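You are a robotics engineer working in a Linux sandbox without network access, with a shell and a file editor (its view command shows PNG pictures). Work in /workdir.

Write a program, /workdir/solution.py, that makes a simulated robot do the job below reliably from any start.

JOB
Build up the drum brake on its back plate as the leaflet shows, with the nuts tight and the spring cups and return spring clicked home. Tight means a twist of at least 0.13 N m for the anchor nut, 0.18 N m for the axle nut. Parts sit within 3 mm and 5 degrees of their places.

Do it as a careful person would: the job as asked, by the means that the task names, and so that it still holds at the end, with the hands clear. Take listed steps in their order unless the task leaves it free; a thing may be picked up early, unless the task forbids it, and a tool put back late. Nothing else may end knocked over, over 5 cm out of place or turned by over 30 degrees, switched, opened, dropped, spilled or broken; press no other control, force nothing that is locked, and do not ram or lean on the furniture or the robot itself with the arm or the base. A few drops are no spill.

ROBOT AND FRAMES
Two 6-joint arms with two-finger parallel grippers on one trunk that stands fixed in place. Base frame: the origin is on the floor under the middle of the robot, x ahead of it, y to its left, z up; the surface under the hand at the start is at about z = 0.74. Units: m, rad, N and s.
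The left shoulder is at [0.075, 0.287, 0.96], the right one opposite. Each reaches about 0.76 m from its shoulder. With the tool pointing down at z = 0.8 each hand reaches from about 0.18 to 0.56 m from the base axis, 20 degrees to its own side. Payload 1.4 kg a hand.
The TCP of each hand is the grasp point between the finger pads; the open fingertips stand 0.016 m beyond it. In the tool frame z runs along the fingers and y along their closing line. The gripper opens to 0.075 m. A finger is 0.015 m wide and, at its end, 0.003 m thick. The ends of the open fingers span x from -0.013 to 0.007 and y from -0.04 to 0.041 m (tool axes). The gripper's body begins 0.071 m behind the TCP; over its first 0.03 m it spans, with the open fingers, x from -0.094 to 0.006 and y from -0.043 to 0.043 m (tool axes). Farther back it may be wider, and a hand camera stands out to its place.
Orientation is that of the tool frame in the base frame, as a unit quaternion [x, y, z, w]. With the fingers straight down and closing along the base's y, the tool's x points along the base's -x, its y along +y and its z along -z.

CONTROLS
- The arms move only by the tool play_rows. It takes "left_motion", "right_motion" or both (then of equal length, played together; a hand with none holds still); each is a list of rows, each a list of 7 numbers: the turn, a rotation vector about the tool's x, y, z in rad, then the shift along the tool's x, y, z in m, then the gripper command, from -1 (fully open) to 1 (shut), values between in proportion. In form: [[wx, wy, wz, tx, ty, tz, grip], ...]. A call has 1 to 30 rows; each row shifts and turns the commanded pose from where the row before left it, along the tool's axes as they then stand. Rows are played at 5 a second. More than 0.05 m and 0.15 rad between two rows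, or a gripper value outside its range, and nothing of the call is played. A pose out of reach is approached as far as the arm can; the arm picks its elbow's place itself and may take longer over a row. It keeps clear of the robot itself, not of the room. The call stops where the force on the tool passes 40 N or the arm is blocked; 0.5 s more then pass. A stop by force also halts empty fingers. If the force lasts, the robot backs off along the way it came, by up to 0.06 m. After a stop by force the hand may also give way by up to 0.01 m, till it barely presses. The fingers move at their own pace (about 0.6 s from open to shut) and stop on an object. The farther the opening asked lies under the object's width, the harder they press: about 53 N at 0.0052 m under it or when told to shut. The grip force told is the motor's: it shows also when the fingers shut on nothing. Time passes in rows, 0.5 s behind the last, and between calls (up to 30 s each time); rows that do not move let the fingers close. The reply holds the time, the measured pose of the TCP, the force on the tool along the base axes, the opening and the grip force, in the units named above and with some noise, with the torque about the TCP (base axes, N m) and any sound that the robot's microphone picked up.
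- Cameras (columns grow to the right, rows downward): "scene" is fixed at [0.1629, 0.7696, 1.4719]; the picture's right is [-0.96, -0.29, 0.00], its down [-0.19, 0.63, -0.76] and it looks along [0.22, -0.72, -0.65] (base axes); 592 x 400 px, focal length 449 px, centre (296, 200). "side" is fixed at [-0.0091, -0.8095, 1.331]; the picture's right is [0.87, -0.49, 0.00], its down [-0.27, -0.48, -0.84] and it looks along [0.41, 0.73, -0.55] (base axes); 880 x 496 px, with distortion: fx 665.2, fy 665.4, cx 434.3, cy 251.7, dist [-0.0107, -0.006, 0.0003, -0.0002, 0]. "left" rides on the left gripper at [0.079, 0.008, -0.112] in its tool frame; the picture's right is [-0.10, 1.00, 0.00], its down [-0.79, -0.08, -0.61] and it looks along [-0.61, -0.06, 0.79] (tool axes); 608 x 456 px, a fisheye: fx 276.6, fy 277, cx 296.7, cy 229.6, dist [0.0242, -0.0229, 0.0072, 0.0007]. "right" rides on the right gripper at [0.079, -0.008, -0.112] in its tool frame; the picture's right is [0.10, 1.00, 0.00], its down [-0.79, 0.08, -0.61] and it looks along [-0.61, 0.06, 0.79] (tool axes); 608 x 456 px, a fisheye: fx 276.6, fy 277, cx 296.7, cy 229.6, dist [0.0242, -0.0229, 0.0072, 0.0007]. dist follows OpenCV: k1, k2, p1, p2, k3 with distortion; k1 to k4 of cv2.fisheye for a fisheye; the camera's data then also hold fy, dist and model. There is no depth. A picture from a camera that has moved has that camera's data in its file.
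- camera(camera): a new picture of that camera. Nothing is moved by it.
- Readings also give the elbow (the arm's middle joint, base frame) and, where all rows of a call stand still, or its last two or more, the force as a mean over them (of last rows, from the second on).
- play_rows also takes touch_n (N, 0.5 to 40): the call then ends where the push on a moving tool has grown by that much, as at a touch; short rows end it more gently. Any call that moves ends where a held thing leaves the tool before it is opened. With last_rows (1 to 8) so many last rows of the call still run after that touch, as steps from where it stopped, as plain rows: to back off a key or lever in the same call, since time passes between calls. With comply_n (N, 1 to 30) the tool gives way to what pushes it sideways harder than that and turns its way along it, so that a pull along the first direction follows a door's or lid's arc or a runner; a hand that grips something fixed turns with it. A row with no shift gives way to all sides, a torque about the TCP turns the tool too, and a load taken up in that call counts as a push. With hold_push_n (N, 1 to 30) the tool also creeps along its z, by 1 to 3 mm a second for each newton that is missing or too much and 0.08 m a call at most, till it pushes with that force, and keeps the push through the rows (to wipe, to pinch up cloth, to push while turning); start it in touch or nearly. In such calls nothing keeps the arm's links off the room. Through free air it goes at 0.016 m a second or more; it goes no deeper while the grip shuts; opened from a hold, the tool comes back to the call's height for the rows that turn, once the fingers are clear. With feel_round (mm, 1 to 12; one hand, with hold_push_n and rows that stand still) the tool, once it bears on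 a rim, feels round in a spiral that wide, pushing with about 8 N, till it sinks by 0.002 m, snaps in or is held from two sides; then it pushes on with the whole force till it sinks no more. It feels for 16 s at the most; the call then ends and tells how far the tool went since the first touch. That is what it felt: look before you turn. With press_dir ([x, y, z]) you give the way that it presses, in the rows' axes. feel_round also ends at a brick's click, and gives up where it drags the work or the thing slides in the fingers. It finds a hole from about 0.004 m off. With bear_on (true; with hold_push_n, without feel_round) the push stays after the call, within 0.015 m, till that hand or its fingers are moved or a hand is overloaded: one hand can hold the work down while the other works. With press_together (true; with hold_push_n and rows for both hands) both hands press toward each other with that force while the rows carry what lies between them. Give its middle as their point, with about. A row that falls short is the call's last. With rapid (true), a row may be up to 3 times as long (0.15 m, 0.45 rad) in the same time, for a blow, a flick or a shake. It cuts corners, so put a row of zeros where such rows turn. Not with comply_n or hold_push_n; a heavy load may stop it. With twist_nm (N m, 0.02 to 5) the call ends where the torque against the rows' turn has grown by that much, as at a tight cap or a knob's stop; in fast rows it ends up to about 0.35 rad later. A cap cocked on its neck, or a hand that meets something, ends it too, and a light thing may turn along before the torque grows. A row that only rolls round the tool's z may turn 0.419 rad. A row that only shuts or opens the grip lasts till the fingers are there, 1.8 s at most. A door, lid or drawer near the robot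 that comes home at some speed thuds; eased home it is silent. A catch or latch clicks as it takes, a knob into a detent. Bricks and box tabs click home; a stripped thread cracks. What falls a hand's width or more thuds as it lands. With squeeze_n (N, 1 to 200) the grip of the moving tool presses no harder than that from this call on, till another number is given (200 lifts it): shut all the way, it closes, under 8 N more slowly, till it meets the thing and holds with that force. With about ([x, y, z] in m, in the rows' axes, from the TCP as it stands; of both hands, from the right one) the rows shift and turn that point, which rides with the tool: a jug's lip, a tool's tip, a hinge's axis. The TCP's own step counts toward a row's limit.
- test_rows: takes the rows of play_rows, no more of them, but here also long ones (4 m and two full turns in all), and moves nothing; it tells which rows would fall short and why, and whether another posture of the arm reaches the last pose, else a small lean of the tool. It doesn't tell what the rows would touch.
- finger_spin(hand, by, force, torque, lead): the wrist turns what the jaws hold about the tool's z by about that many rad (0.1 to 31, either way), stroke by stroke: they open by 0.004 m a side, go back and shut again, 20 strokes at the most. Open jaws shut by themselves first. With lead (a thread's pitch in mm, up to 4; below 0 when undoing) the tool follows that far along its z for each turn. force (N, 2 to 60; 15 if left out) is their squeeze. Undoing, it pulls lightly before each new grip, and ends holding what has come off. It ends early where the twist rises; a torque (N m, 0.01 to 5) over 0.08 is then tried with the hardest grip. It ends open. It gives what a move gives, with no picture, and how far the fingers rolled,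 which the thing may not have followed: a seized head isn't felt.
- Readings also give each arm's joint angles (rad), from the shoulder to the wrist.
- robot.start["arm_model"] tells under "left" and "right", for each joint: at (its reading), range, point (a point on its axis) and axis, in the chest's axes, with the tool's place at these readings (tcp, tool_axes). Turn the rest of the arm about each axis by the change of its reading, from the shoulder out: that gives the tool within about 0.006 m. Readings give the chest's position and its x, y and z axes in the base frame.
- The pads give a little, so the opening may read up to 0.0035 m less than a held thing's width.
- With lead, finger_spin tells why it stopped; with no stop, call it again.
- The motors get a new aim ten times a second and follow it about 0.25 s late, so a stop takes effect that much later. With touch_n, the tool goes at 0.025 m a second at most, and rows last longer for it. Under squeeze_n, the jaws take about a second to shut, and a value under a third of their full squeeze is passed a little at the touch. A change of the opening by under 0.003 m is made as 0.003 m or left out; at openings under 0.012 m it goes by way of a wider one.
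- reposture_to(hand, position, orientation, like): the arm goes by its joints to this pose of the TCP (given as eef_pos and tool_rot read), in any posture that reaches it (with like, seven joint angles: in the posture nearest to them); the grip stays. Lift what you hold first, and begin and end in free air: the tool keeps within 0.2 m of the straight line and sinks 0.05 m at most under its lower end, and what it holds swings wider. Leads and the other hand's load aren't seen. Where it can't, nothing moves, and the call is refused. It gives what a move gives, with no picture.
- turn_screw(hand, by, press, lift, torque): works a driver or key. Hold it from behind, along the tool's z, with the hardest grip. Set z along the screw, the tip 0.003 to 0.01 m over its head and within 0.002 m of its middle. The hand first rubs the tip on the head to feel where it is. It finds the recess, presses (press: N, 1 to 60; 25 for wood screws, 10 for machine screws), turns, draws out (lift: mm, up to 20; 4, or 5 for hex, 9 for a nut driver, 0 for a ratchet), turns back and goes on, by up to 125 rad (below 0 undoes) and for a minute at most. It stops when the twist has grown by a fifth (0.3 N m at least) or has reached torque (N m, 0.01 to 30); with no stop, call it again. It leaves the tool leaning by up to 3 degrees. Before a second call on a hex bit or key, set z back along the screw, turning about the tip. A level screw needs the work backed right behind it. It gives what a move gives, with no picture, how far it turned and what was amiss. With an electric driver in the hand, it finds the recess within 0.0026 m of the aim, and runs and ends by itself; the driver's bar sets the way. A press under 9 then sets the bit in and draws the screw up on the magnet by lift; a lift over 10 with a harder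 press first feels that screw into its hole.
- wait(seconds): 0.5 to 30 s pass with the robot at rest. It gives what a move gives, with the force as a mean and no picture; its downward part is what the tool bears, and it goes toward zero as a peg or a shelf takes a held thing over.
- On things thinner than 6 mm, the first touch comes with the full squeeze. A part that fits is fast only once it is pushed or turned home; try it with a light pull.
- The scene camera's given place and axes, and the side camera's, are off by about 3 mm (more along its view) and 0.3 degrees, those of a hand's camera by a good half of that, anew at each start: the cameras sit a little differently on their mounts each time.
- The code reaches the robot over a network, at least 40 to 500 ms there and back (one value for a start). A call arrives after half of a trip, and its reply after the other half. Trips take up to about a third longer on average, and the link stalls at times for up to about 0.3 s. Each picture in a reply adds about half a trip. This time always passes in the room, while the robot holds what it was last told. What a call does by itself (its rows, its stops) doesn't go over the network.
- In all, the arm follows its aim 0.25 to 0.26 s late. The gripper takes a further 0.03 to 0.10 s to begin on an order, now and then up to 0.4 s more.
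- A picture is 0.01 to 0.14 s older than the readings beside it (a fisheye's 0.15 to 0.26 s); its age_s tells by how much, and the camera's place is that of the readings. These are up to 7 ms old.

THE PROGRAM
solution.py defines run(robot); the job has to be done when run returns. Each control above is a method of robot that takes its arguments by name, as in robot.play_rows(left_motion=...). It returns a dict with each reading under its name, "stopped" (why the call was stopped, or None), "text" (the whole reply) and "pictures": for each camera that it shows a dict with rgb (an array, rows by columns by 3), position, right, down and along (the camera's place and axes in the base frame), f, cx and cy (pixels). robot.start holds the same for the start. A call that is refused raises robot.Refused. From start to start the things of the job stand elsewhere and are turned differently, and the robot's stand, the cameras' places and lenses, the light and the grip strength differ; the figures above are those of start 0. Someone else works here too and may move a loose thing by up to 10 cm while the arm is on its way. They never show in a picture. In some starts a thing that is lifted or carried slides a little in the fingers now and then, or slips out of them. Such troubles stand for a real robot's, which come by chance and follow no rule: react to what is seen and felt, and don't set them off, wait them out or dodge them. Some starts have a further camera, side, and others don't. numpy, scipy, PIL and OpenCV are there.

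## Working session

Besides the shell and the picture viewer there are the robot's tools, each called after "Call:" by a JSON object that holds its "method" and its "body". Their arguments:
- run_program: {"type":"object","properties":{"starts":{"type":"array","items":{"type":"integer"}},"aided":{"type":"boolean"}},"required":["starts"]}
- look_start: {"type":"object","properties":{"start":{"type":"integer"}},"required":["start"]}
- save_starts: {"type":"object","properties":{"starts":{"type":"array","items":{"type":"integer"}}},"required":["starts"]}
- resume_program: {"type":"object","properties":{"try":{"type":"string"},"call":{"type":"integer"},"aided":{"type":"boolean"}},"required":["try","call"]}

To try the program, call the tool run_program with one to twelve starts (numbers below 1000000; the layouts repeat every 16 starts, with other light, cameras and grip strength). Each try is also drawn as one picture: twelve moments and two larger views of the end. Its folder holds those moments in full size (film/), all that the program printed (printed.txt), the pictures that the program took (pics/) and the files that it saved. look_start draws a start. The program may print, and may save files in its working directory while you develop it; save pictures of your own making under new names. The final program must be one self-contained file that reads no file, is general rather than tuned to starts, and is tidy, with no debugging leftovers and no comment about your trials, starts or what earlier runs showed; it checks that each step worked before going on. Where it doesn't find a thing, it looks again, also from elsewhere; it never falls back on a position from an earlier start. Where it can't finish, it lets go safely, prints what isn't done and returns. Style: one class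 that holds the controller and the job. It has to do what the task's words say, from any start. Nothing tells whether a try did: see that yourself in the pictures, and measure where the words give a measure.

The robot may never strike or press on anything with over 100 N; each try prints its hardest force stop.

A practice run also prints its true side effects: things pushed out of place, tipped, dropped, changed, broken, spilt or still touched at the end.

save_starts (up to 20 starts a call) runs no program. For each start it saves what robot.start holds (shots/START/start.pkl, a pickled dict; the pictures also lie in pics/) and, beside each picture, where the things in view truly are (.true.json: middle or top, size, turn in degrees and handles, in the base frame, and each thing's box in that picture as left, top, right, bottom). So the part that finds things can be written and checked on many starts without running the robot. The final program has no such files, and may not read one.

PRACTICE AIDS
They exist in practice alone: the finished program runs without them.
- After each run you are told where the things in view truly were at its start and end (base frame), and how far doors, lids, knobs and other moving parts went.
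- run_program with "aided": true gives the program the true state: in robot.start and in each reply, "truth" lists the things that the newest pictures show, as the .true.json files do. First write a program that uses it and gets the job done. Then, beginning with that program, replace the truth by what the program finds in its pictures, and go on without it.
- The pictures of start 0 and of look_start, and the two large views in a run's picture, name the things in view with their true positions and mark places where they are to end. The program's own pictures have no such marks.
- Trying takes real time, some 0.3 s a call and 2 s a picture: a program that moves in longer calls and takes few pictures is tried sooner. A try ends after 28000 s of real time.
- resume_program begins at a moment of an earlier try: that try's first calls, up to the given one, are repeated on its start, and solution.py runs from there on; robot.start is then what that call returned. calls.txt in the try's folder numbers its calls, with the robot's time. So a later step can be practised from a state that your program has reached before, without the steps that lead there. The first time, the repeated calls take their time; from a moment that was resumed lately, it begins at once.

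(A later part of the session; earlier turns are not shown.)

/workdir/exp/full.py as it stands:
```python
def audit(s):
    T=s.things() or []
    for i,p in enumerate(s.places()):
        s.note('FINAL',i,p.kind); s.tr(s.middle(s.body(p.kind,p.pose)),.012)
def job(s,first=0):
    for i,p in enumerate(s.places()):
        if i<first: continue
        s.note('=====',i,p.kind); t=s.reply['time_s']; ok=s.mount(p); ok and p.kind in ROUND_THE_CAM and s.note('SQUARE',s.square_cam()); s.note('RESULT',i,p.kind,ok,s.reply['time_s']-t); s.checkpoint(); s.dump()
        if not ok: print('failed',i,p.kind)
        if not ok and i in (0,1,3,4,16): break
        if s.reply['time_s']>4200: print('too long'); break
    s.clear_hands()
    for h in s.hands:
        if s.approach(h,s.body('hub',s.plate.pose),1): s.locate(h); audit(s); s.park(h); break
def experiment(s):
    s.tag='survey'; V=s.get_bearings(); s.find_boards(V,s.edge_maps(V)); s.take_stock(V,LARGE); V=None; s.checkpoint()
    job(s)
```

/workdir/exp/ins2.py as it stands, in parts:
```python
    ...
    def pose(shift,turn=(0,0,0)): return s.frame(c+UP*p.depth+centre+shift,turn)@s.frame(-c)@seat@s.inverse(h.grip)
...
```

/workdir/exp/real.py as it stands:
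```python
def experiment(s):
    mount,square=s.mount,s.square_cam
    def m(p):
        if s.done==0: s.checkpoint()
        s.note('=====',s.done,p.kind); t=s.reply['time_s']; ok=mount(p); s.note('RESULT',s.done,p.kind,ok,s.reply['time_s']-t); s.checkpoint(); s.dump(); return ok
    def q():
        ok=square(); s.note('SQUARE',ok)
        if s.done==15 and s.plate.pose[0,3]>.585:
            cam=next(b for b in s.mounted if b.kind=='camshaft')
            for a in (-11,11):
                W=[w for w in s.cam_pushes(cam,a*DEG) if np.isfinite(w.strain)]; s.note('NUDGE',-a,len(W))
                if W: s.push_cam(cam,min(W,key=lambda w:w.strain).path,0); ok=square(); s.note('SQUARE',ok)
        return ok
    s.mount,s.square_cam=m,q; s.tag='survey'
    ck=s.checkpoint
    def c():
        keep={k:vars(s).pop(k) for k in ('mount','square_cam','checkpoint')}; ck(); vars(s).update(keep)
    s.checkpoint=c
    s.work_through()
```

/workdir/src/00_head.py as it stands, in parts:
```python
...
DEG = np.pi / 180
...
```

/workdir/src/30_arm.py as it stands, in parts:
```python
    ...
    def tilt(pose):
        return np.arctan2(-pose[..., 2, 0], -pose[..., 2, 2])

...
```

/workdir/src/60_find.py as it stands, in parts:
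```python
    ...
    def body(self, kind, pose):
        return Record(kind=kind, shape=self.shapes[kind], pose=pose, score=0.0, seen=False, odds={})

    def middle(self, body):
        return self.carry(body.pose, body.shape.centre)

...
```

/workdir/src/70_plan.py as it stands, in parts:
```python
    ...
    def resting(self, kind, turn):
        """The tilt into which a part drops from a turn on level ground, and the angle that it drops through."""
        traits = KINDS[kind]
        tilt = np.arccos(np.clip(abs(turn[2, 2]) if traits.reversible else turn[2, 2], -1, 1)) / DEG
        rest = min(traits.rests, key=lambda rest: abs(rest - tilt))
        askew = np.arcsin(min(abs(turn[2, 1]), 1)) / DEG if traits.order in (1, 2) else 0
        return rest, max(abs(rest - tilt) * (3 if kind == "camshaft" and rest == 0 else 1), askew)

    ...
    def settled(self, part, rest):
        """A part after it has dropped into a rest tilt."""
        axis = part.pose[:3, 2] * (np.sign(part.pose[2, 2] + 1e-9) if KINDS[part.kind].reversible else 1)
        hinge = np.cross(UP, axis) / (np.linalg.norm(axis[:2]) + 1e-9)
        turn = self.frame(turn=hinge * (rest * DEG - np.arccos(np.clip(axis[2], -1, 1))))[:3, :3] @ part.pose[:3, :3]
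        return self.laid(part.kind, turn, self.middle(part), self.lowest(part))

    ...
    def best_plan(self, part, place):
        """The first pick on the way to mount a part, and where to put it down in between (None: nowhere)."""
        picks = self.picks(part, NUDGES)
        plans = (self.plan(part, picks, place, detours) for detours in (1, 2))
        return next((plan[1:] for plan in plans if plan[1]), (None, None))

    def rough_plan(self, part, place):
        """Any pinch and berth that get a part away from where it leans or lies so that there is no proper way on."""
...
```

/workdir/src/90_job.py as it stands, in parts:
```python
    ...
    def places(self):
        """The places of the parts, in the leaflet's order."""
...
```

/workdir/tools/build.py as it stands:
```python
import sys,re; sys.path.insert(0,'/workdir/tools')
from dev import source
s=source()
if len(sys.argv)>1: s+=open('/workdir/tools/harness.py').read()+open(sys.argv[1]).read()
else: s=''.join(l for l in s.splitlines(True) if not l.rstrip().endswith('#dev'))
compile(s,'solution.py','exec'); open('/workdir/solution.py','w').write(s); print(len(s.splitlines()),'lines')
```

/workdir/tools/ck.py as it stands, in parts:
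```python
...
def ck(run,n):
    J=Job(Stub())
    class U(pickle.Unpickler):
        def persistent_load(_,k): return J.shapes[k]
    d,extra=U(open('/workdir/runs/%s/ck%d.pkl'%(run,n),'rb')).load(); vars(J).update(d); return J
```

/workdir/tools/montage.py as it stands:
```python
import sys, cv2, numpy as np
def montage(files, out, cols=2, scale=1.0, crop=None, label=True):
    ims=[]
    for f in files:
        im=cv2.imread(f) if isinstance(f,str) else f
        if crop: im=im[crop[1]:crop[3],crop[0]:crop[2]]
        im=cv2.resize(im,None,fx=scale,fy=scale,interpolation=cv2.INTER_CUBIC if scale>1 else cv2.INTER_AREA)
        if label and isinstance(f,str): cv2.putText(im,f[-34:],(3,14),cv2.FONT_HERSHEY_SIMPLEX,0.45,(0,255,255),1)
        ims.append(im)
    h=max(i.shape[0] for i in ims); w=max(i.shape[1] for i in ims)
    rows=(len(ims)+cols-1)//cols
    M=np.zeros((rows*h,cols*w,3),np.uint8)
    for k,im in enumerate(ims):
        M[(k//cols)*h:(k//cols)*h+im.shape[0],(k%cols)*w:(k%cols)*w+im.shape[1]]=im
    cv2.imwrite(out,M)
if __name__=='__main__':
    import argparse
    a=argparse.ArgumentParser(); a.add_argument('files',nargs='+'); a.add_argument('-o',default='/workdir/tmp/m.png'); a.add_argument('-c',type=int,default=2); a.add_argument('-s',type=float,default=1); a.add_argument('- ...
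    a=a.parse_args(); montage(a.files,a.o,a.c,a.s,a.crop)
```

```bash
cd /workdir; cat src/60_find.py
```

```text
    # ------------------------------------------------------------------ finding the parts

    def body(self, kind, pose):
        return Record(kind=kind, shape=self.shapes[kind], pose=pose, score=0.0, seen=False, odds={})

    def middle(self, body):
        return self.carry(body.pose, body.shape.centre)

    def lowest(self, body):
        return (self.carry(body.pose, body.shape.balls[:, :3])[:, 2] - body.shape.balls[:, 3]).min()

    def laid(self, kind, turn, spot, floor):
        """A part with that turn and its middle over a spot, standing on a level floor."""
        body = self.body(kind, self.frame(turn=turn))
        body.pose[:3, 3] = np.r_[spot[:2] - self.middle(body)[:2], floor - self.lowest(body)]
        return body

    def rest_turns(self, kind, step, tilts=None):
        """The turns in which a part may lie, a step of yaw (degrees) apart."""
        traits, turns = KINDS[kind], []
        for tilt in [tilt for tilt in tilts or traits.rests if tilt <= 90 or not traits.reversible]:
            span = (180 if traits.reversible and tilt == 90 else 360) if tilt % 180 else 360 / (traits.order or 360)
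            turns += [self.spin(2, yaw * DEG) @ self.spin(1, tilt * DEG) for yaw in np.arange(0, span - 0.1, step)]
        return turns

    def clearest(self, views, body, count):
        """The views that show most of a body, and largest."""
        points, others = self.carry(body.pose, body.shape.balls[::len(body.shape.balls) // 16, :3]), self.obstacles(body)
        ranked = []
        for view in views:
            sight = view.pose[:3, 3] - self.middle(body)
            if np.linalg.norm(sight) < 0.55:
                seen = self.sample(view.free, self.project(view, points), cv2.INTER_NEAREST) > 0
                seen[seen] = ~self.hidden(others, points[seen] + UP * 2 * MM, view.pose[:3, 3]) if seen.any() else []
                if seen.mean() > 0.4:
                    ranked.append((seen.mean() ** 2 * sight[2] / np.linalg.norm(sight) ** 3, view))
        return [view for _, view in sorted(ranked, key=lambda entry: -entry[0])[:count]]

    def refine(self, body, views, shift, rise, tilt, yaw, reaches, others=()):
        """Fits a body's pose to views, within the given spreads."""
        found = self.fit([body], views, self.frame(self.middle(body)), np.array([shift, shift, rise, tilt, tilt, yaw]), reaches, others)
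        body.pose, body.score, body.amount = found.move @ body.pose, found.score, found.amount
        return body

    def edge_maps(self, views):
        """The edges of the views laid on level planes, 10 mm apart, as maps of edge direction."""
        x0, x1, y0, y1 = WORK_AREA
        size = round((x1 - x0) / MAP_CELL), round((y1 - y0) / MAP_CELL)
        maps, cover = np.zeros((7, *size, 2), np.float32), np.full(size, 0.2, np.float32)
        coarse = np.stack(np.meshgrid(np.linspace(x0, x1, 70), np.linspace(y0, y1, 130), [self.table_height()], indexing="ij"), -1)[:, :, 0]
        for view in views:
            eye, field = view.pose[:3, 3], self.edge_fields(view).direction
            view.fields = None
            rows, columns = np.nonzero(np.hypot(field[..., 0], field[..., 1]) > 0.3)
            strength = field[rows, columns, 0] + 1j * field[rows, columns, 1]
            pixels, normal = np.c_[columns, rows].astype(float), np.angle(strength) / 2
            rays, next_rays = (self.sight_lines(view, at) for at in (pixels, pixels + np.c_[np.sin(normal), -np.cos(normal)]))
            steep = rays[:, 2] < -0.5
            slopes, next_slopes = (ray[steep, :2] / -ray[steep, 2:] for ray in (rays, next_rays))
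            step = (next_slopes - slopes) @ [1, 1j]
            votes = np.abs(strength[steep]) * step ** 2 / np.abs(step) * rays[steep, 2] ** 4
            for level, layer in enumerate(maps):
                drop = eye[2] - self.table_height() - level * 10 * MM
                cells = np.round((eye[:2] + slopes * drop - [x0, y0]) / MAP_CELL).astype(int)
                inside = np.all((cells >= 0) & (cells < size), axis=1)
                np.add.at(layer, tuple(cells[inside].T), np.c_[votes.real, votes.imag][inside] * drop / MAP_CELL)
            cosine = (eye - coarse)[..., 2] / np.linalg.norm(eye - coarse, axis=-1)
            seen = self.sample(view.free, self.project(view, coarse), cv2.INTER_NEAREST) * (cosine > 0.5) * cosine ** 4
            cover += cv2.resize(seen, size[::-1])
        return [np.clip(cv2.GaussianBlur(layer, (0, 0), 1.3) / cover[..., None], -0.5, 0.5) for layer in maps]

    def sweep(self, maps, bodies, count, allowed=None):
        """Slides each of the bodies over the edge maps; gives those that match best, moved to their places."""
        x0, _, y0, _ = WORK_AREA
        best, which = np.full(maps[0].shape[:2], -1.0, np.float32), np.zeros(maps[0].shape[:2], int)
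        for number, body in enumerate(bodies):
            middle = self.middle(body)
            points, directions, _ = self.contour(body, middle + UP * 50)
            shown = ~self.hidden([body], points, middle + UP * 50) & (np.abs(directions[:, 2]) < 0.5)
            votes = (directions[:, :2] @ [1, 1j]) ** 2 / shown.sum()
            cells = np.round((points - middle)[:, :2] / MAP_CELL).astype(int)
            levels = np.clip(np.round((points[:, 2] - self.table_height()) / (10 * MM)), 0, 6).astype(int)
            half, total = np.abs(cells).max(0), 0
            for level in np.flatnonzero(np.bincount(levels[shown]) > 0.15 * shown.sum()):
                kernel, chosen = np.zeros((*(2 * half + 1), 2), np.float32), shown & (levels == level)
                np.add.at(kernel, tuple((cells[chosen] + half).T), np.c_[votes.real, votes.imag][chosen])
                total = total + cv2.matchTemplate(np.pad(maps[level], [half[[0, 0]], half[[1, 1]], (0, 0)]), kernel, cv2.TM_CCORR)
            which[total > best] = number
            best = np.maximum(best, total)
        peaks = np.argwhere(best >= cv2.dilate(best, np.ones((9, 9))))
        peaks = [peak for peak in peaks[np.argsort(-best[tuple(peaks.T)])] if allowed is None or allowed(peak * MAP_CELL + [x0, y0])]
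        found = []
        for peak in peaks[:count]:
            body = bodies[which[tuple(peak)]]
            found.append(self.body(body.kind, self.frame((*(peak * MAP_CELL + [x0, y0] - self.middle(body)[:2]), 0)) @ body.pose))
        return found

    def find_boards(self, views, maps):
        """Places the two boards, and has the arms' models agree with them."""
        self.boards = []
        for side, kind in zip(SIDES, ("left board", "right board")):
            trials = [self.laid(kind, (0, 0, yaw * DEG), np.zeros(2), self.table_height()) for yaw in np.arange(-12, 12.1, 1.5)]
            trials = self.sweep(maps, trials, 3, lambda spot: 0.2 < side * (spot[1] - self.plate.pose[1, 3]) < 0.4)
            for trial in trials:
                self.refine(trial, self.clearest(views, trial, 5), 5 * MM, 0.01 * MM, 0, 0.02, (4, 3, 2, 1.2))
            self.boards.append(max(trials, key=lambda trial: trial.score - 3 * abs((trial.pose - self.plate.pose)[0, 3])))
            self.note("board", self.boards[-1].score, self.twist(self.inverse(self.plate.pose) @ self.boards[-1].pose) * 1000)  #dev
            self.forget_fields(views)
        for _ in range(2):
            sightings = [self.sight_plate(view, 4, boards=self.boards) for view in views]
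            self.sightings = [sighting for sighting in sightings if sighting]
            self.forget_fields(views)
            self.calibrate_arms(self.sightings, False)
            for view in views:
                self.repose(view)
            for board in self.boards:
                self.refine(board, self.clearest(views, board, 7), 5 * MM, 0.01 * MM, 0, 0.02, (2, 1.2))
                self.forget_fields(views)
                self.note("board", board.score, self.twist(self.inverse(self.plate.pose) @ board.pose) * 1000)  #dev
        self.anchor(views)

    def anchor(self, views):
        """Corrects the views' poses by the plate and the boards in them."""
        for view in views:
            sighting = self.sight_plate(view, boards=self.boards)
            view.pose, view.fields = self.plate.pose @ sighting.camera if sighting else view.pose, None

    @staticmethod
    def forget_fields(views):
        for view in views:
            view.fields = None

    def fit_large(self, bodies, views):
        """The bodies that the views show, fitted from rough places."""
        fits = []
        for body in bodies:
            chosen = self.clearest(views, body, 4)
            if chosen:
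                for reaches in ((7, 5, 3), (3, 2, 1.2, 0.8)):
                    self.refine(body, chosen, 8 * MM, 10 * MM, 0.08, 0.08, reaches, self.obstacles())
                body.score += np.mean([self.stain_score(self.close_up_of(view, body, 0, self.obstacles()), body) for view in chosen[:2]])
                fits.append(body)
                self.note("large", body.kind, self.middle(body), body.score)  #dev
            self.forget_fields([view for view in views if not any(view is other for other in chosen)])
        return fits

    def find_large(self, kind, views, maps):
        """Fits of a large part at the likeliest places for it."""
        fits = []
        for floor in {"link": (1.2,), "camshaft": (0, 1)}.get(kind, (0.7,)):
            trials = [self.laid(kind, turn, np.zeros(2), self.table_height() + floor * BOARD_HEIGHT) for turn in self.rest_turns(kind, 5)]
            fits += self.fit_large(self.sweep(maps, trials, 5, self.open_ground), views)
        return fits

    def find_standing(self, kind, views, spots):
        """Fits of a part that stands on its end at one of the spots."""
        return self.fit_large([self.laid(kind, turn, spot, spot[2] - 7 * MM) for _, spot in spots if self.open_ground(spot)
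                               for turn in self.rest_turns(kind, 45, (0,))], views)

    def open_ground(self, spot):
        """Whether a spot lies clear of the plate's stand and the leaflet."""
        point = np.r_[spot[:2], self.table_height() + 0.01]
        return np.linalg.norm(point - self.plate.pose[:3, 3]) > 0.11 and self.distance([self.surroundings], point[None])[0] > 5 * MM

    def red_streaks(self, views):
        """The long red streaks in the views, the clearest first: view, place and bearing."""
        streaks = []
        for view in views:
            red, green, blue = np.moveaxis(cv2.GaussianBlur(view.rgb, (0, 0), 0.8) + 4.0, -1, 0)
            mask = ((red > 1.7 * np.maximum(green, blue)) & (red > 40) & (view.free > 0)).astype(np.uint8)
            mask = cv2.morphologyEx(cv2.morphologyEx(mask, cv2.MORPH_CLOSE, np.ones((3, 3))), cv2.MORPH_OPEN, np.ones((6, 6)))
            _, labels, stats, _ = cv2.connectedComponentsWithStats(mask)
            for label in 1 + np.flatnonzero(stats[1:, cv2.CC_STAT_AREA] > 150):
                rays, eye = self.sight_lines(view, np.argwhere(labels == label)[:, ::-1]), view.pose[:3, 3]
                height = self.table_height() + 0.015
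                for _ in range(2):
                    points = eye + rays * (height - eye[2]) / np.minimum(rays[:, 2:], -0.1)
                    height = self.floor_under(points.mean(0)[None], [self.plate, *self.boards, *self.mounted])[0] + 8 * MM
                axes = np.linalg.eigh(np.cov(points[:, :2].T))[1].T[::-1]
                low, high = np.percentile(points[:, :2] @ axes.T, (1, 99), axis=0)
                if 0.04 < (high - low)[0] < 0.17 and (high - low)[1] < 0.035 and rays[:, 2].mean() < -0.5:
                    spot = np.r_[(low + high) / 2 @ axes, points[0, 2]]
                    whole = np.exp(-((high - low)[0] / 0.015 - 5.5) ** 2) + 0.3
                    streaks.append((-rays[:, 2].mean() * whole / np.linalg.norm(spot - eye), view, spot, np.arctan2(*axes[0, ::-1])))
        return [streak[1:] for streak in sorted(streaks, key=lambda streak: -streak[0])]

    def find_return_spring(self, views):
        """The return spring fitted to the clearest red streak, in the roll that two views bear out best; as a list."""
        for view, spot, bearing in self.red_streaks(views)[:2]:
            body = self.body("return spring", self.frame(spot, self.spin(2, bearing + np.pi / 2)))
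            close_up = self.close_up_of(view, body, 0.02, self.obstacles())
            self.slide(close_up, body, 0.03)
            if self.align(close_up, body, (0.01, 0.01, 0.02, 0.05, 0.05, 0.1), blurs=(6, 4, 3, 2)) > 0.7:
                chosen = [view] + self.clearest([other for other in views if other is not view], body, 1)
                fits = [self.fit_apart(self.body(body.kind, body.pose @ self.frame(turn=Y * roll)), chosen, 0, 0.01, 0.012)
                        for roll in np.arange(0, 360, 24) * DEG]
                self.note("spring", np.array([fit.score for fit in fits]) * 100 - 50)  #dev
                return [self.rested(self.fit_apart(max(fits, key=lambda fit: fit.score), chosen, 0.1, 0.01, 0.012))]
        return []

    def rested(self, body):
        """Pitches and lowers the return spring a little, so that it lies on the table, a board or the blocks on it."""
        points, middle, options = self.carry(body.pose, body.shape.balls[:, :3]), self.middle(body), []
        along = body.pose[:3, 1] * [1, 1, 0] / np.linalg.norm(body.pose[:2, 1])
        pitches = np.arange(-12, 12.1, 0.5) * DEG
        for stands in (0, 0.02):
            gaps = points[:, 2] - body.shape.balls[:, 3] - self.floor_under(points, self.boards, stands)
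            drops = (gaps + np.outer(pitches, (points - middle) @ along)).min(1)
            options.append((abs(drops.max()) + 0.03 * abs(pitches[drops.argmax()]), drops.max(), pitches[drops.argmax()]))
        change, drop, pitch = min(options)
        if change < 0.01:
            body.pose = self.frame(middle - UP * drop, np.cross(along, UP) * pitch) @ self.frame(-middle) @ body.pose
        return body

    def snap(self, body, view, span, ways=(X, Y, 0.4 * Z)):
        """Shifts a body within a span, along the ways by their length, to where it matches a view best; gives how well."""
        edges, middle = self.visible_edges(view, [body]), self.middle(body)
        if edges.weights.sum() < 8:
            return 0.0
        match, shift = self.best_shifts(view, edges, span * view.lens.fx / np.linalg.norm(middle - view.pose[:3, 3]))[0]
        slopes = (self.project(view, middle + np.multiply(ways, MM)) - self.project(view, middle)).T / MM
        body.pose[:3, 3] += np.linalg.pinv(slopes, 0.2) @ shift @ np.array(ways)
        return match / (edges.weights.sum() + 10)

    def colour_near(self, view, spot):
        rings = np.vstack([self.arc(radius) for radius in (2.5, 5, 7.5)]) * MM
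        red, green, blue = self.sample(view.rgb, self.project(view, spot + np.c_[rings, np.zeros(len(rings))])).T + 4.0
        shares = {"red": np.mean(red > 1.65 * np.maximum(green, blue)), "blue": np.mean(blue > 1.45 * red),
                  "brass": np.mean((blue < 0.42 * red) & (green > 0.6 * red)), "grey": 0.2}
        return max(shares, key=shares.get)

    def blobs(self, views, near=None, radius=ROAMING, shade=1):
        """Places, anywhere or near a point, where something small and not yet known stands out from its ground; the plainest first.

        It does so by its tint, or by being lighter (shade 1) or darker (shade -1)."""
        near, radius = (np.zeros(3), 1.2) if near is None else (near, radius)
        x0, x1, y0, y1 = np.clip(WORK_AREA, *[np.repeat(near[:2], 2) + side * (radius + 0.03) for side in (-1, 1)])
        known = self.obstacles()
        grid = np.stack(np.meshgrid(np.arange(x0, x1, MAP_CELL), np.arange(y0, y1, MAP_CELL), [0.0], indexing="ij"), -1)[:, :, 0]
        grid[..., 2] = self.floor_under(grid, [self.plate, *self.boards, *self.mounted]) + 7 * MM
        total, cover = np.zeros(grid.shape[:2]), np.zeros(grid.shape[:2])
        for view in views:
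            eye = view.pose[:3, 3]
            cosine = (eye - grid)[..., 2] / np.linalg.norm(eye - grid, axis=-1)
            seen = cosine > 0.62
            pixels = self.project(view, grid[seen])
            size = int(0.024 * view.lens.fx / (eye[2] - self.table_height())) * 2 + 1
            red, green, blue = np.moveaxis(np.log(cv2.GaussianBlur(view.rgb, (0, 0), 0.8) + 10.0), -1, 0)
            tint, light = (np.clip(image, 0, 255).astype(np.uint8) for image in ((blue - red) * 80 + 160, green * 70 - 150))
            odd = np.maximum(np.abs(tint - cv2.medianBlur(tint, size).astype(np.float32)) - 5,
                             0.6 * shade * (light - cv2.medianBlur(light, size).astype(np.float32)) - 10)
            weight = np.zeros(seen.shape)
            weight[seen] = self.sample(view.free & (1 - self.silhouettes(view, known)), pixels, cv2.INTER_NEAREST)
            weight *= cosine ** 5 / (eye[2] - self.table_height()) ** 2
            total[seen] += weight[seen] * self.sample(np.clip(odd / 20, 0, 1), pixels)
            cover += weight
        odd = cv2.GaussianBlur(total / (cover + 0.5), (0, 0), 2.2)
        odd -= cv2.GaussianBlur(odd, (0, 0), 5) * 0.7
        self.odd = odd  #dev
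        peaks = (odd >= cv2.dilate(odd, np.ones((7, 7)))) & (odd > BLOB_FLOOR) & (np.linalg.norm((grid - near)[..., :2], axis=-1) < radius)
        peaks[peaks] = self.distance([self.surroundings], grid[peaks]) > 5 * MM
        order = np.argsort(-odd[peaks])
        return list(zip(odd[peaks][order], grid[peaks][order]))

    def floor_under(self, points, bodies, stands=0.0):
        """The height of the table, or of the bodies' broad level faces and their stands up to a height, under each point."""
        floor = np.full(points.shape[:-1], self.table_height())
        for body in bodies:
            for prism in body.shape.prisms:
                if prism.radius > 0.06 and prism.high - prism.low < 0.013 or prism.high < stands:
                    over = self.outline_distance(prism, self.carry(self.inverse(body.pose), points * [1, 1, 0] + UP * body.pose[2, 3])) < 0
                    floor[over] = np.maximum(floor[over], body.pose[2, 3] + prism.high)
        return floor

    def silhouettes(self, view, bodies):
        """A mask of the bodies in a view, with a thin margin, but without the broad faces that things may lie on."""
        mask = np.zeros_like(view.free)
        for body in bodies:
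            loose = any(body is other for other in self.loose)
            patches = [] if body.shape.prisms else [ball[:3] + ball[3] * np.vstack([np.eye(3), -np.eye(3)]) for ball in body.shape.balls]
            for prism in body.shape.prisms:
                if loose or prism.radius < 0.06:
                    low, high = (np.c_[prism.loops[0], np.full(len(prism.loops[0]), level)] for level in (prism.low, prism.high))
                    patches += [high, *np.stack([low, high, np.roll(high, 1, 0), np.roll(low, 1, 0)], 1)]
            if patches:
                pixels = self.project(view, self.carry(body.pose, np.vstack(patches))).round().astype(np.int32)
                for patch in np.split(pixels, np.cumsum([len(patch) for patch in patches])[:-1]):
                    cv2.fillPoly(mask, [patch if body.shape.prisms else cv2.convexHull(patch)], 1)
        return cv2.dilate(mask, np.ones((5, 5)))

    def guesses(self, view, spot, kinds, by_stain, tilts=None):
        """For the likeliest kinds and ways of lying, the best match near a spot in one view, by stain or by edges."""
        close_ups = {colour: self.close_up(view, spot, colour, 0.05, self.obstacles()) for colour in {KINDS[kind].colour for kind in kinds}}
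        trials, best = [], {}
        for kind in kinds:
            span = max(0.01, 0.4 * (self.shapes[kind].high - self.shapes[kind].low).max())
            for turn in self.rest_turns(kind, 30 if tilts else 20, tilts):
                body = self.grounded(self.laid(kind, turn, spot, 0))
                body.pose[:3, 3] += self.along_sight(view, spot, self.middle(body)[2]) - self.middle(body)
                match = self.slide(close_ups[KINDS[kind].colour], body, span) - 0.55 if by_stain else self.snap(body, view, span)
                trials.append((match, (kind, round(turn[2, 2], 1)), body))
        for match, manner, body in sorted(trials, key=lambda trial: -trial[0]):
            if match > 0:
                best.setdefault(manner, body)
        for body in best.values():
            body.pose[:3, 3] += self.along_sight(view, self.middle(body), self.middle(self.grounded(body))[2]) - self.middle(body)
        return list(best.values())[:6]

    @staticmethod
    def along_sight(view, point, height):
        sight = point - view.pose[:3, 3]
        return point + sight * (height - point[2]) / sight[2]

    def find_small(self, views, spot, kinds):
        """Rival fits of small parts near a spot, best first."""
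        chosen = self.clearest(views, self.laid("cup", np.eye(3), spot, spot[2] - 7 * MM), 2)
        if not chosen:
            return []
        colour = self.colour_near(chosen[0], spot)
        on_wood = spot[2] < self.plate.pose[2, 3]
        rivals = self.guesses(chosen[0], spot, [kind for kind in kinds if KINDS[kind].colour == colour], on_wood or colour != "grey")
        return sorted((self.fit_apart(body, chosen, 0, 2 * MM, 8 * MM) for body in rivals), key=lambda body: -body.score)
```

```bash
cd /workdir; cat src/65_stock.py; cat tmp/q20.py; cat tools/ck.py
```

```text
    # ------------------------------------------------------------------ keeping stock

    def lacking(self):
        """The kinds of which not all are mounted yet."""
        return [kind for kind, traits in KINDS.items() if sum(part.kind == kind for part in self.mounted) < traits.count]

    def take_stock(self, views, kinds, near=None):
        """Adds to the loose parts what the views show besides them: large parts of the kinds, and any small ones."""
        kinds = [kind for kind in LARGE if kind in kinds and not any(part.kind == kind and part.seen for part in self.loose)]
        maps, count = self.edge_maps(views) if kinds else None, 32 if near is None else 8
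        self.add_large([fit for kind in kinds for fit in (
            self.find_return_spring(views) if kind == "return spring" else self.find_large(kind, views, maps))])
        self.add_small(views, self.blobs(views, near)[:count])
        if "camshaft" in kinds and not any(part.kind == "camshaft" and part.score > 0.2 for part in self.loose):
            self.add_large(self.find_standing("camshaft", views, self.blobs(views, near, shade=-1)[:count]))
        self.forget_fields(views)
        for part in self.loose:  #dev
            if not part.seen and (near is None or np.linalg.norm(self.middle(part) - near) < ROAMING): self.note("stock", part.kind, self.middle(part), np.arccos(min(1, part.pose[2, 2])) / DEG, {k: round(float(v), 2) for k, v in part.odds.items()})  #dev

    def add_large(self, fits):
        """Adds the best good fit of each kind to the loose parts."""
        added = set()
        for fit in sorted(fits, key=lambda fit: -fit.score):
            if fit.score > 0.2 and fit.kind not in added and not any(self.overlap(fit, part) for part in self.loose):
                fit.odds = {fit.kind: fit.score}
                self.loose.append(fit)
                added.add(fit.kind)

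    def overlap(self, body, other):
        """Whether two fits claim the same room."""
        points = self.carry(body.pose, body.shape.balls[::3, :3])
        return np.mean(self.distance([other], points) < 3 * MM) > 0.35

    def add_small(self, views, blobs):
        """Adds what lies at each blob to the loose parts, with the odds of its being each kind."""
        for _, spot in blobs:
            rivals = self.find_small(views, spot, self.small_kinds()) if self.distance(self.loose, spot[None])[0] > 5 * MM else []
            for rival in rivals:
                rival.score -= np.clip(abs(self.lowest(rival) - self.lowest(self.grounded(rival))) / MM - 5, 0, 10) * 0.02
            if rivals:
                best = max(rivals, key=lambda rival: rival.score)
                best.odds = {rival.kind: rival.score for rival in sorted(rivals, key=lambda rival: rival.score)}
                if best.score > 0.08 and not any(self.overlap(best, part) for part in self.loose):
                    self.loose.append(best)
            if sum(view.fields is not None for view in views) > 8:
                self.forget_fields(views)

    def approach(self, hand, body, side):
        """Brings the hand's camera close to a body, from one side of the line from the shoulder; tells whether it could."""
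        point, size = self.middle(body), np.linalg.norm(body.shape.high - body.shape.low)
        turns, tilts, backs, depths = (grid.ravel() for grid in np.meshgrid(
            np.arange(-10, 61, 10) * DEG, np.arange(0, 46, 5) * DEG, (0.02, 0.04), np.array([0.04, 0.06, 0.09]) + 0.25 * size))
        axes = self.tool_turn(np.arctan2(*(point - hand.shoulder)[1::-1]) + side * turns, tilts)
        poses = self.frames(point - np.einsum("nij,nj->ni", axes, np.c_[backs, 0 * backs, depths]), axes)
        eyes, bodies = poses[:, :3] @ hand.mount[:, 3], self.obstacles()
        costs = sum(self.strain(hand, self.frame(-UP * sag) @ poses, hand.opening, [*bodies, body]) for sag in (0, 0.012))
        costs += np.linalg.norm(eyes - point, axis=1) * 12 + np.abs(turns - 40 * DEG)
        points = self.carry(body.pose, body.shape.balls[::9, :3]) + UP * 3 * MM
        usable = np.argsort(costs)[:min(np.isfinite(costs).sum(), 150)]
        for index in usable:
            costs[index] += 4 * self.hidden(self.obstacles(body), points, eyes[index]).mean()
        if len(usable):
            self.travel(hand, poses[min(usable, key=costs.__getitem__)], exact=False)
        return len(usable) > 0

    def inspect(self, part):
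        """Takes a close look at a listed part from two sides, and lists instead what is there."""
        hand = self.nearer_hand(part)
        self.park(self.other(hand))
        self.tag = "inspect " + part.kind  #dev
        self.open_to(hand, FULL_OPENING)
        return self.examine(part, [self.look(hand) for side in SIDES if self.approach(hand, part, side)])

    def examine(self, part, views):
        """Replaces a listed part by what close views show at its place, and looks round there if it has gone."""
        point = self.middle(part)
        self.loose = [other for other in self.loose if other is not part and (
            other.seen or other.kind in LARGE or np.linalg.norm(self.middle(other) - point) > 0.02)]
        if not views:
            return []
        rivals = self.large_rivals(part, views) if part.kind in LARGE else []
        if part.kind == "camshaft" or not any(rival.score > 0.25 for rival in rivals):
            near = [(np.linalg.norm(spot - point) * 10 - odd, spot) for odd, spot in self.blobs(views, point, 0.035)]
            rivals += self.small_rivals(views, min(near, key=lambda entry: entry[0], default=(0, point))[1])
        rivals.sort(key=lambda rival: -rival.score)
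        found = [rival for rival in rivals[:1] if rival.score > 0.22]
        for other in found:
            other.seen, other.odds = True, {other.kind: 1.0}
            other.rivals = " ".join("%s/%.0f:%.2f" % (r.kind, np.arccos(np.clip(r.pose[2, 2], -1, 1)) / DEG, r.score) for r in rivals[1:4])  #dev
            self.note("inspected", other.kind, self.middle(other), np.arccos(min(1, other.pose[2, 2])) / DEG, other.score, other.rivals)  #dev
        self.loose += found
        if part.odds.get(part.kind, 0) > 0.3 and not any(other.kind in part.odds for other in found):
            self.take_stock(views, [part.kind], point)
        self.forget_fields(views)
        return found

    def grounded(self, body):
        """The body, set down on what is under it; flat parts may lie on the boards' stands."""
        points, flat = self.middle(body)[None], body.kind in ("link", "washer")
        if flat or "shoe" in body.kind:
            points = self.carry(body.pose, body.shape.balls[::3, :3]) * 0.85 + points * 0.15
        floor = np.percentile(self.floor_under(points, [self.plate, *self.boards, *self.mounted], 0.01 * flat), 88)
        return self.body(body.kind, self.frame(UP * (floor - self.lowest(body))) @ body.pose)

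    def fit_apart(self, body, views, tilt, rise=1.3 * MM, leeway=3.5 * MM):
        """A body fitted to each view by itself, at the mean of the fits; it scores less where they disagree."""
        fits, others = [], self.obstacles()
        for view in views:
            fits.append(self.home_in(fits[-1] if fits else body, view, leeway + 4 * MM, rise, tilt, others))
        middles, weights = np.array([self.middle(fit) for fit in fits]), [max(fit.score, 0.05) ** 2 for fit in fits]
        turn = Rotation.from_matrix([fit.pose[:3, :3] for fit in fits]).mean(weights).as_matrix()
        mean = self.body(body.kind, self.frame(np.average(middles, 0, weights) - turn @ body.shape.centre, turn))
        mean.score = np.mean([fit.score for fit in fits]) - 20 * max(np.linalg.norm(np.ptp(middles, axis=0)) - leeway, 0)
        mean.fits = fits  #dev
        return mean

    def large_rivals(self, part, views):
        """Close fits of a large part and of what it may have been mistaken for, lying level or as it was seen."""
        if part.kind == "return spring":
            return self.find_return_spring(views)
        trials, rivals = [part], []
        if "shoe" in part.kind:
            trials.append(self.body("left shoe" if part.kind == "right shoe" else "right shoe", part.pose @ self.frame(turn=(0, 0, np.pi))))
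        for trial in trials:
            level = self.grounded(self.settled(trial, self.resting(trial.kind, trial.pose[:3, :3])[0]))
            rivals += [self.fit_apart(level, views, 0), self.fit_apart(trial, views, 0.05, 3 * MM)]
            rivals[-1].score -= 0.05
        return rivals

    def small_rivals(self, views, spot, tried=()):
        """Close fits of the small parts of the colours seen at a spot, at rest or else leaning on something."""
        colours = {self.colour_near(view, spot) for view in views}.difference(tried)
        kinds = [kind for kind in self.small_kinds() if KINDS[kind].colour in colours]
        rivals = []
        for by_stain, tilts, enough in ((True, None, 1), (False, None, 0.3), (True, (25, 55, 125, 155), 0.48)):
            if not any(rival.score > enough for rival in rivals):
                for order in (views, views[::-1])[:len(views)]:
                    for guess in self.guesses(order[0], spot, kinds, by_stain, tilts):
                        rivals.append(self.fit_apart(guess, order, 0.25, 3 * MM) if tilts else self.fit_apart(guess, order, 0))
                        rivals[-1].score -= 0.06 * bool(tilts)
        if rivals and not tried:
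            rivals += self.small_rivals(views, self.middle(max(rivals, key=lambda rival: rival.score)), colours)
        return rivals

    def small_kinds(self):
        return [kind for kind in self.lacking() if kind not in LARGE or kind == "camshaft"]

    def promise(self, part, place):
        """How likely a listed part is to be one for a place, and how handy; any unsure small part of its colour may be."""
        alike = not part.seen and KINDS[part.kind].colour == KINDS[place.kind].colour and {part.kind, place.kind} <= {*self.small_kinds()}
        odds = part.odds.get(place.kind, part.score - 0.4 if alike and part.score > 0.25 else -np.inf)
        return (odds + 0.2 * (part.kind == place.kind) + 0.1 * abs(part.pose[2, 2]) * (1 + (odds > 0.25))
                - 0.3 * np.linalg.norm(self.middle(part) - place.pose[:3, 3]))

    def fetch(self, place, shunned):
        """Finds a loose part for a place and makes sure of it from close by; looks over the table again if need be."""
        for patience, side in ((6, 1), (5, -1), (8, 0)):
            for _ in range(patience):
                likely = [part for part in self.loose if self.promise(part, place) > -1 and not any(part is other for other in shunned)]
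                if not likely:
                    break
                part = max(likely, key=lambda part: self.promise(part, place))
                for found in [part] if part.seen else self.inspect(part):
                    if found.kind == place.kind:
                        return found
            if side:
                views = self.resurvey(side)
                self.loose = [part for part in self.loose if part.seen and (side > 0 and part.score > 0.35 or any(part is other for other in shunned))]
                self.take_stock(views, self.lacking())
        return None

    def resurvey(self, side):
        """New pictures of the table, from lower down and from one side."""
        self.tag = "resurvey"  #dev
        views = []
        for hand in self.hands:
            self.park(self.other(hand))
            self.open_to(hand, 0.0)
            for x, out in PATCHES:
                patch = self.body("patch", self.plate.pose @ self.frame((x, -hand.side * out, 0)))
                views += [self.look(hand)] if self.approach(hand, patch, side) else []
        self.anchor(views)
        return views
import sys; sys.path.insert(0,'/workdir/tools')
from ck import *
import time
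for run,n in (('027_start122',445),('027_start125',476)):
    J=ck(run,n); place=[p for p,_ in zip(J.places(),range(6))][-1]; J.site=place; J.spent=[]
    part=next(p for p in J.loose if p.kind=='camshaft')
    print(run,J.middle(part),part.pose[:3,2],part.pose[:3,1],[(p.kind,J.middle(p).round(3)) for p in J.loose if np.linalg.norm(J.middle(p)-J.middle(part))<.12])
    t=time.time(); P=J.picks(part,M.NUDGES); print(len(P),time.time()-t)
    for p in P[:12]: print(p.hand.name,round(p.strain,2),p.width,round(J.tilt(p.pose)/DEG),round(J.heading(p.pose)/DEG))
    for pick,seat,res in list(__import__('itertools').islice(J.set_downs(part,P,place),12)): print('  down',pick.hand.name,pick.width,J.middle(res).round(3),res.pose[:3,2].round(2))
# load a checkpoint offline: J=ck('021_start93',513)
import sys; sys.path.insert(0,'/workdir/tools')
from runs import *
def ck(run,n):
    J=Job(Stub())
    class U(pickle.Unpickler):
        def persistent_load(_,k): return J.shapes[k]
    d,extra=U(open('/workdir/runs/%s/ck%d.pkl'%(run,n),'rb')).load(); vars(J).update(d); return J
```

```bash
cd /workdir; export OMP_NUM_THREADS=1 OPENBLAS_NUM_THREADS=1; cat tools/runs.py | head -40; python tools/build.py exp/real.py; python tools/build.py exp/full.py; cat > tmp/q21.py <<'E'
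import sys; sys.path.insert(0,'/workdir/tools')
from ck import *
import time
for run,n in (('027_start122',445),('027_start125',476)):
    J=ck(run,n); place=[p for p,_ in zip(J.places(),range(6))][-1]; J.site=place; J.spent=[]
    part=next(p for p in J.loose if p.kind=='camshaft')
    print(run,J.middle(part),part.pose[:3,2])
    for step in range(5):
        t=time.time(); pick,stage=J.best_plan(part,place); how='plan'
        if pick is None: pick,stage=J.rough_plan(part,place); how='rough'
        if pick is None: print('  none',time.time()-t); break
        print('  ',how,pick.hand.name,round(pick.strain,2),pick.width,round(J.tilt(pick.pose)/DEG),None if stage is None else (stage[:3,3].round(3),stage[:3,2].round(2)),round(time.time()-t,1))
        if stage is None: break
        new=J.settled(J.body(part.kind,stage),J.resting(part.kind,stage[:3,:3])[0]); J.loose=[p for p in J.loose if p is not part]+[new]; part=new
E
python tmp/q21.py
```

```text
import sys; sys.path.insert(0,'/workdir/tools')
from dev import *
M=load(); R=M.Record; MM=1e-3; DEG=np.pi/180
class Stub:
    def __init__(s): s.start=pickle.load(open('/workdir/shots/0/start.pkl','rb'))
class Job(M.BrakeBuilder):
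    def note(s,*a):
        if s.verbose: print(*[np.round(x,3) if isinstance(x,(float,np.ndarray,np.floating)) else x for x in a])
    def keep(s,v): pass
    verbose=False
_sh=None
def loadrun(run,repose=True,only=None,tail=False):
    global _sh
    if _sh is not None: Job.make_shapes=lambda s:_sh
    J=Job(Stub()); _sh=J.shapes; st=pickle.load(open(run+'/state.pkl','rb')); J.plate.pose=J.surroundings.pose=st['plate']; J.plate_guess=st['plate'][:3,3].copy(); H={h.name:h for h in J.hands}
    for n,h in H.items():
        h.model,h.mount=st['hands'][n]
        if len(h.model)>18: J.set_model(h,np.r_[h.model,np.zeros(23-len(h.model))])
    J.sightings=[R(**{**x,'hand':H[x['hand']]}) for x in st['sightings']]
    V=[]; T={}; J.boards=[J.body(*b) for b in st.get('boards',[])]
    F=sorted([f for f in glob.glob(run+'/pics/*.png') if f.endswith(('left.png','right.png')) and not os.path.basename(f).startswith('000')],key=lambda f:int(os.path.basename(f).split('_')[0]))
    for k,f in zip(st['kept'],F[len(F)-len(st['kept']):] if tail else F):
        assert k['hand'] in f; f=[f]
        if only and not only(k): continue
        v=J.make_view(pic(f[0])); v.__dict__.update(k); v.hand=H[k['hand']]; v.lit=v.free.copy(); J.mask_gripper(v); v.f=f[0]
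        if repose: J.repose(v)
        V.append(v); t=k['truth']
        for t in (t['things'] if isinstance(t,dict) else t or []): T[t['name'],tuple(t['centre'])]=t
    return J,V,list(T.values())
def zoom(J,v,c,half,px=300,gamma=0.8):
    # perspective crop looking at point c, up = world z
    d=c-v.pose[:3,3]; d/=np.linalg.norm(d); r=np.cross(d,[0,0,1]); r/=np.linalg.norm(r); u=np.cross(d,r); a=np.linspace(-half,half,px); A,B=np.meshgrid(a,a)
    im=J.sample(v.rgb,J.project(v,c+A[...,None]*r+B[...,None]*u),cv2.INTER_CUBIC)[:,:,::-1]
    return (255*(im/255.)**gamma).astype(np.uint8)
def ortho(J,v,pose,x0,x1,y0,y1,z=0,ppm=4,grid=10,gamma=0.8):
    # top view in the frame 'pose' (mm); x up, y left
    xs=np.arange(x1,x0,-1/ppm); ys=np.arange(y1,y0,-1/ppm); Y,X=np.meshgrid(ys,xs)
    im=J.sample(v.rgb,J.project(v,J.carry(pose,np.stack([X,Y,0*X+z],-1)*MM)),cv2.INTER_CUBIC)[:,:,::-1]
    im=(255*(im/255.)**gamma).astype(np.uint8).copy()
    if grid:
2836 lines
2834 lines
027_start122 [ 0.423 -0.259  0.762] [0.99  0.024 0.142]
   plan right 0.47 0.015 5 (array([0.422, 0.009, 0.747]), array([-0.65,  0.65,  0.39])) 11.5
   plan left 0.3 0.015 40 (array([ 0.403, -0.136,  0.742]), array([0.1 , 0.03, 0.99])) 1.7
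   plan right 0.18 0.018600000000000002 40 None 0.8
027_start125 [0.43  0.062 0.749] [0.7   0.711 0.07 ]
   plan left 0.61 0.015 -5 (array([0.491, 0.295, 0.76 ]), array([-1.  , -0.  ,  0.07])) 10.9
   plan left 1.12 0.040799999999999996 55 (array([0.405, 0.035, 0.741]), array([-0.  , -0.02,  1.  ])) 1.7
   plan right 0.22 0.018600000000000002 45 None 1.1
```

```bash
cd /workdir; export OMP_NUM_THREADS=1 OPENBLAS_NUM_THREADS=1; for s in $(seq 114 127); do ls runs/027_start$s 2>/dev/null | grep -c ck; done | tr '\n' ' '; echo; for d in runs/027_*; do echo $d $(ls $d | grep ck | tr '\n' ' '); done; head -c 1500 runs/027_start120/log.txt; cat tools/dev.py | head -30
```

```text
8 20 4 0 0 7 20 0 7 20 20 7 20 20 
runs/027_start114 ck137.pkl ck172.pkl ck208.pkl ck246.pkl ck347.pkl ck59.pkl ck833.pkl ck97.pkl
runs/027_start115 ck1095.pkl ck119.pkl ck157.pkl ck204.pkl ck238.pkl ck273.pkl ck311.pkl ck349.pkl ck383.pkl ck502.pkl ck55.pkl ck641.pkl ck676.pkl ck713.pkl ck738.pkl ck766.pkl ck843.pkl ck87.pkl ck893.pkl ck923.pkl
runs/027_start116 ck123.pkl ck308.pkl ck53.pkl ck90.pkl
runs/027_start117
runs/027_start119 ck135.pkl ck175.pkl ck243.pkl ck276.pkl ck469.pkl ck62.pkl ck98.pkl
runs/027_start120 ck1031.pkl ck1053.pkl ck1102.pkl ck1154.pkl ck1185.pkl ck128.pkl ck1362.pkl ck159.pkl ck198.pkl ck285.pkl ck330.pkl ck387.pkl ck570.pkl ck58.pkl ck646.pkl ck765.pkl ck890.pkl ck91.pkl ck947.pkl ck985.pkl
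runs/027_start122 ck119.pkl ck167.pkl ck205.pkl ck242.pkl ck445.pkl ck54.pkl ck87.pkl
runs/027_start123 ck1027.pkl ck1101.pkl ck1139.pkl ck117.pkl ck1306.pkl ck161.pkl ck199.pkl ck249.pkl ck299.pkl ck345.pkl ck383.pkl ck421.pkl ck55.pkl ck554.pkl ck792.pkl ck85.pkl ck866.pkl ck903.pkl ck935.pkl ck963.pkl
runs/027_start124 ck1141.pkl ck120.pkl ck177.pkl ck215.pkl ck251.pkl ck289.pkl ck327.pkl ck399.pkl ck451.pkl ck54.pkl ck571.pkl ck693.pkl ck730.pkl ck764.pkl ck790.pkl ck812.pkl ck86.pkl ck894.pkl ck947.pkl ck983.pkl
runs/027_start125 ck117.pkl ck178.pkl ck218.pkl ck256.pkl ck476.pkl ck52.pkl ck84.pkl
runs/027_start126 ck1023.pkl ck1086.pkl ck1146.pkl ck1199.pkl ck1229.pkl ck126.pkl ck1410.pkl ck168.pkl ck208.pkl ck248.pkl ck308.pkl ck346.pkl ck417.pkl ck473.pkl ck60.pkl ck633.pkl ck910.pkl ck93.pkl ck952.pkl ck989.pkl
runs/027_start127 ck1004.pkl ck1042.pkl ck1224.pkl ck123.pkl ck158.pkl ck194.pkl ck231.pkl ck266.pkl ck314.pkl ck356.pkl ck389.pkl ck524.pkl ck60.pkl ck647.pkl ck681.pkl ck720.pkl ck755.pkl ck788.pkl ck92.pkl ck932.pkl
2 3 8 plate 21.5 [0.511 -0.0701 0.7903]
29 35 45 mount left [3.88 1.41 -3.75] 0.601
29 35 45 mount right [0.34 -1.46 0.25] 0.557
29 35 46 sight right 0.434 488 [27.93 -11.73 -1.01] [-10.21 -2.83 0.01]
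29 35 47 calibrated 1 0.0288 [0.5057 -0.0733 0.7894 -0.0071] [0.00 0.00 0.00 0.00 0.00 0.00] [-0.06 0.28 0.37 10.24 -2.44 -1.05]
29 35 48 sight left 0.41 483 [-10.00 2.67 -3.33] [-2.92 2.30 -2.51]
29 35 48 calibrated 2 0.0365 [0.5058 -0.0736 0.7902 -0.0039] [0.00 0.15 0.09 2.67 -0.06 -3.04] [-0.08 0.17 0.37 10.39 -2.44 -1.25]
29 35 49 sight left 0.41 446 [-0.4507 -0.0941 0.1493] [0.197 -0.2011 -0.2373]
29 35 49 calibrated 3 0.318 [0.5062 -0.0738 0.7902 0.0044] [0.15 0.20 0.11 2.56 0.33 -2.51] [-0.16 0.05 0.40 10.55 -2.53 -1.81]
29 35 50 sight right 0.442 415 [0.0434 0.118 -0.5691] [-0.1132 0.1179 0.3795]
29 35 50 calibrated 4 0.386 [0.5063 -0.0735 0.7906 0.0038] [0.15 0.13 0.13 2.65 0.31 -2.55] [-0.04 -0.20 0.38 10.42 -2.21 -1.77]
29 35 50 sight right 0.415 611 [-0.3074 0.816 0.7952] [-0.1275 -0.0225 0.0037]
29 35 50 calibrated 5 0.368 [0.5065 -0.0733 0.7907 0.004] [0.13 0.10 0.14 2.68 0.31 -2.56] [-0.01 -0.05 0.41 10.19 -2.17 -1.77]
29 35 51 sight right 0.417 411 [-1.17 1.59 0.15] [0.1111 -0.0469 0.1322]
29 35 51 calibrated 6 0.598 [0.5065 -0.0735 0.7908 0.0043] [0.13 0.12 0.13 2.65 0.33 -2.55] [-0.03 -0.24 0.20 10.46 -2.12 -1.85]
29 35 51 sight left 0.382 343 [-2.91 1.73 1.69] [0.1792 -0.2063 0.0575]
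29 35 51 calibrated 7 1.77 [0.5065 -0.0749 0.7907 0.0047] [0.17 0.90 0.16 1.5import sys,glob,os,pickle,json
sys.path.insert(0,'/workdir/tools')
import numpy as np, cv2
from montage import montage
np.set_printoptions(precision=3,suppress=True,linewidth=200)
def source():
    fs=sorted(glob.glob('/workdir/src/[0-9]*.py')); return ''.join(open(f).read() for f in fs)
def load():
    import types; p='/tmp/sol_mod_%d.py'%os.getpid(); open(p,'w').write(source()); m=types.ModuleType('sol_mod'); sys.modules['sol_mod']=m
    exec(compile(source(),p,'exec'),m.__dict__); return m
def pic(path):
    c=json.load(open(path.replace('.png','.json'))); c['rgb']=cv2.imread(path)[:,:,::-1].copy(); return c
def overlay(J,view,bodies,others=(),s=3,crop=None,gamma=0.8,size=None):
    e=J.visible_edges(view,bodies,others)
    if crop is None:
        if len(e.pixels)==0: crop=(0,0,608,300)
        elif size: c=((e.pixels.min(0)+e.pixels.max(0))/2).astype(int); crop=(max(0,c[0]-size//2),max(0,c[1]-size//2),max(0,c[0]-size//2)+size,max(0,c[1]-size//2)+size)
        else: a=np.maximum(e.pixels.min(0)-10,0).astype(int); b=(e.pixels.max(0)+10).astype(int); crop=(*a,*b)
    im=view.rgb[crop[1]:crop[3],crop[0]:crop[2],::-1]; im=(255*(im/255.)**gamma).astype(np.uint8)
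    im=cv2.resize(im,None,fx=s,fy=s,interpolation=cv2.INTER_CUBIC)
    if len(e.pixels):
        sup=J.edge_support(view,e)[0]
        for p,k in zip(e.pixels,sup):
            q=((p-crop[:2]+0.5)*s-0.5); cv2.circle(im,tuple(np.round(q*16).astype(int)),12,(0,255,0) if k>0.4 else (0,0,255),-1,cv2.LINE_AA,4)
    return im
```

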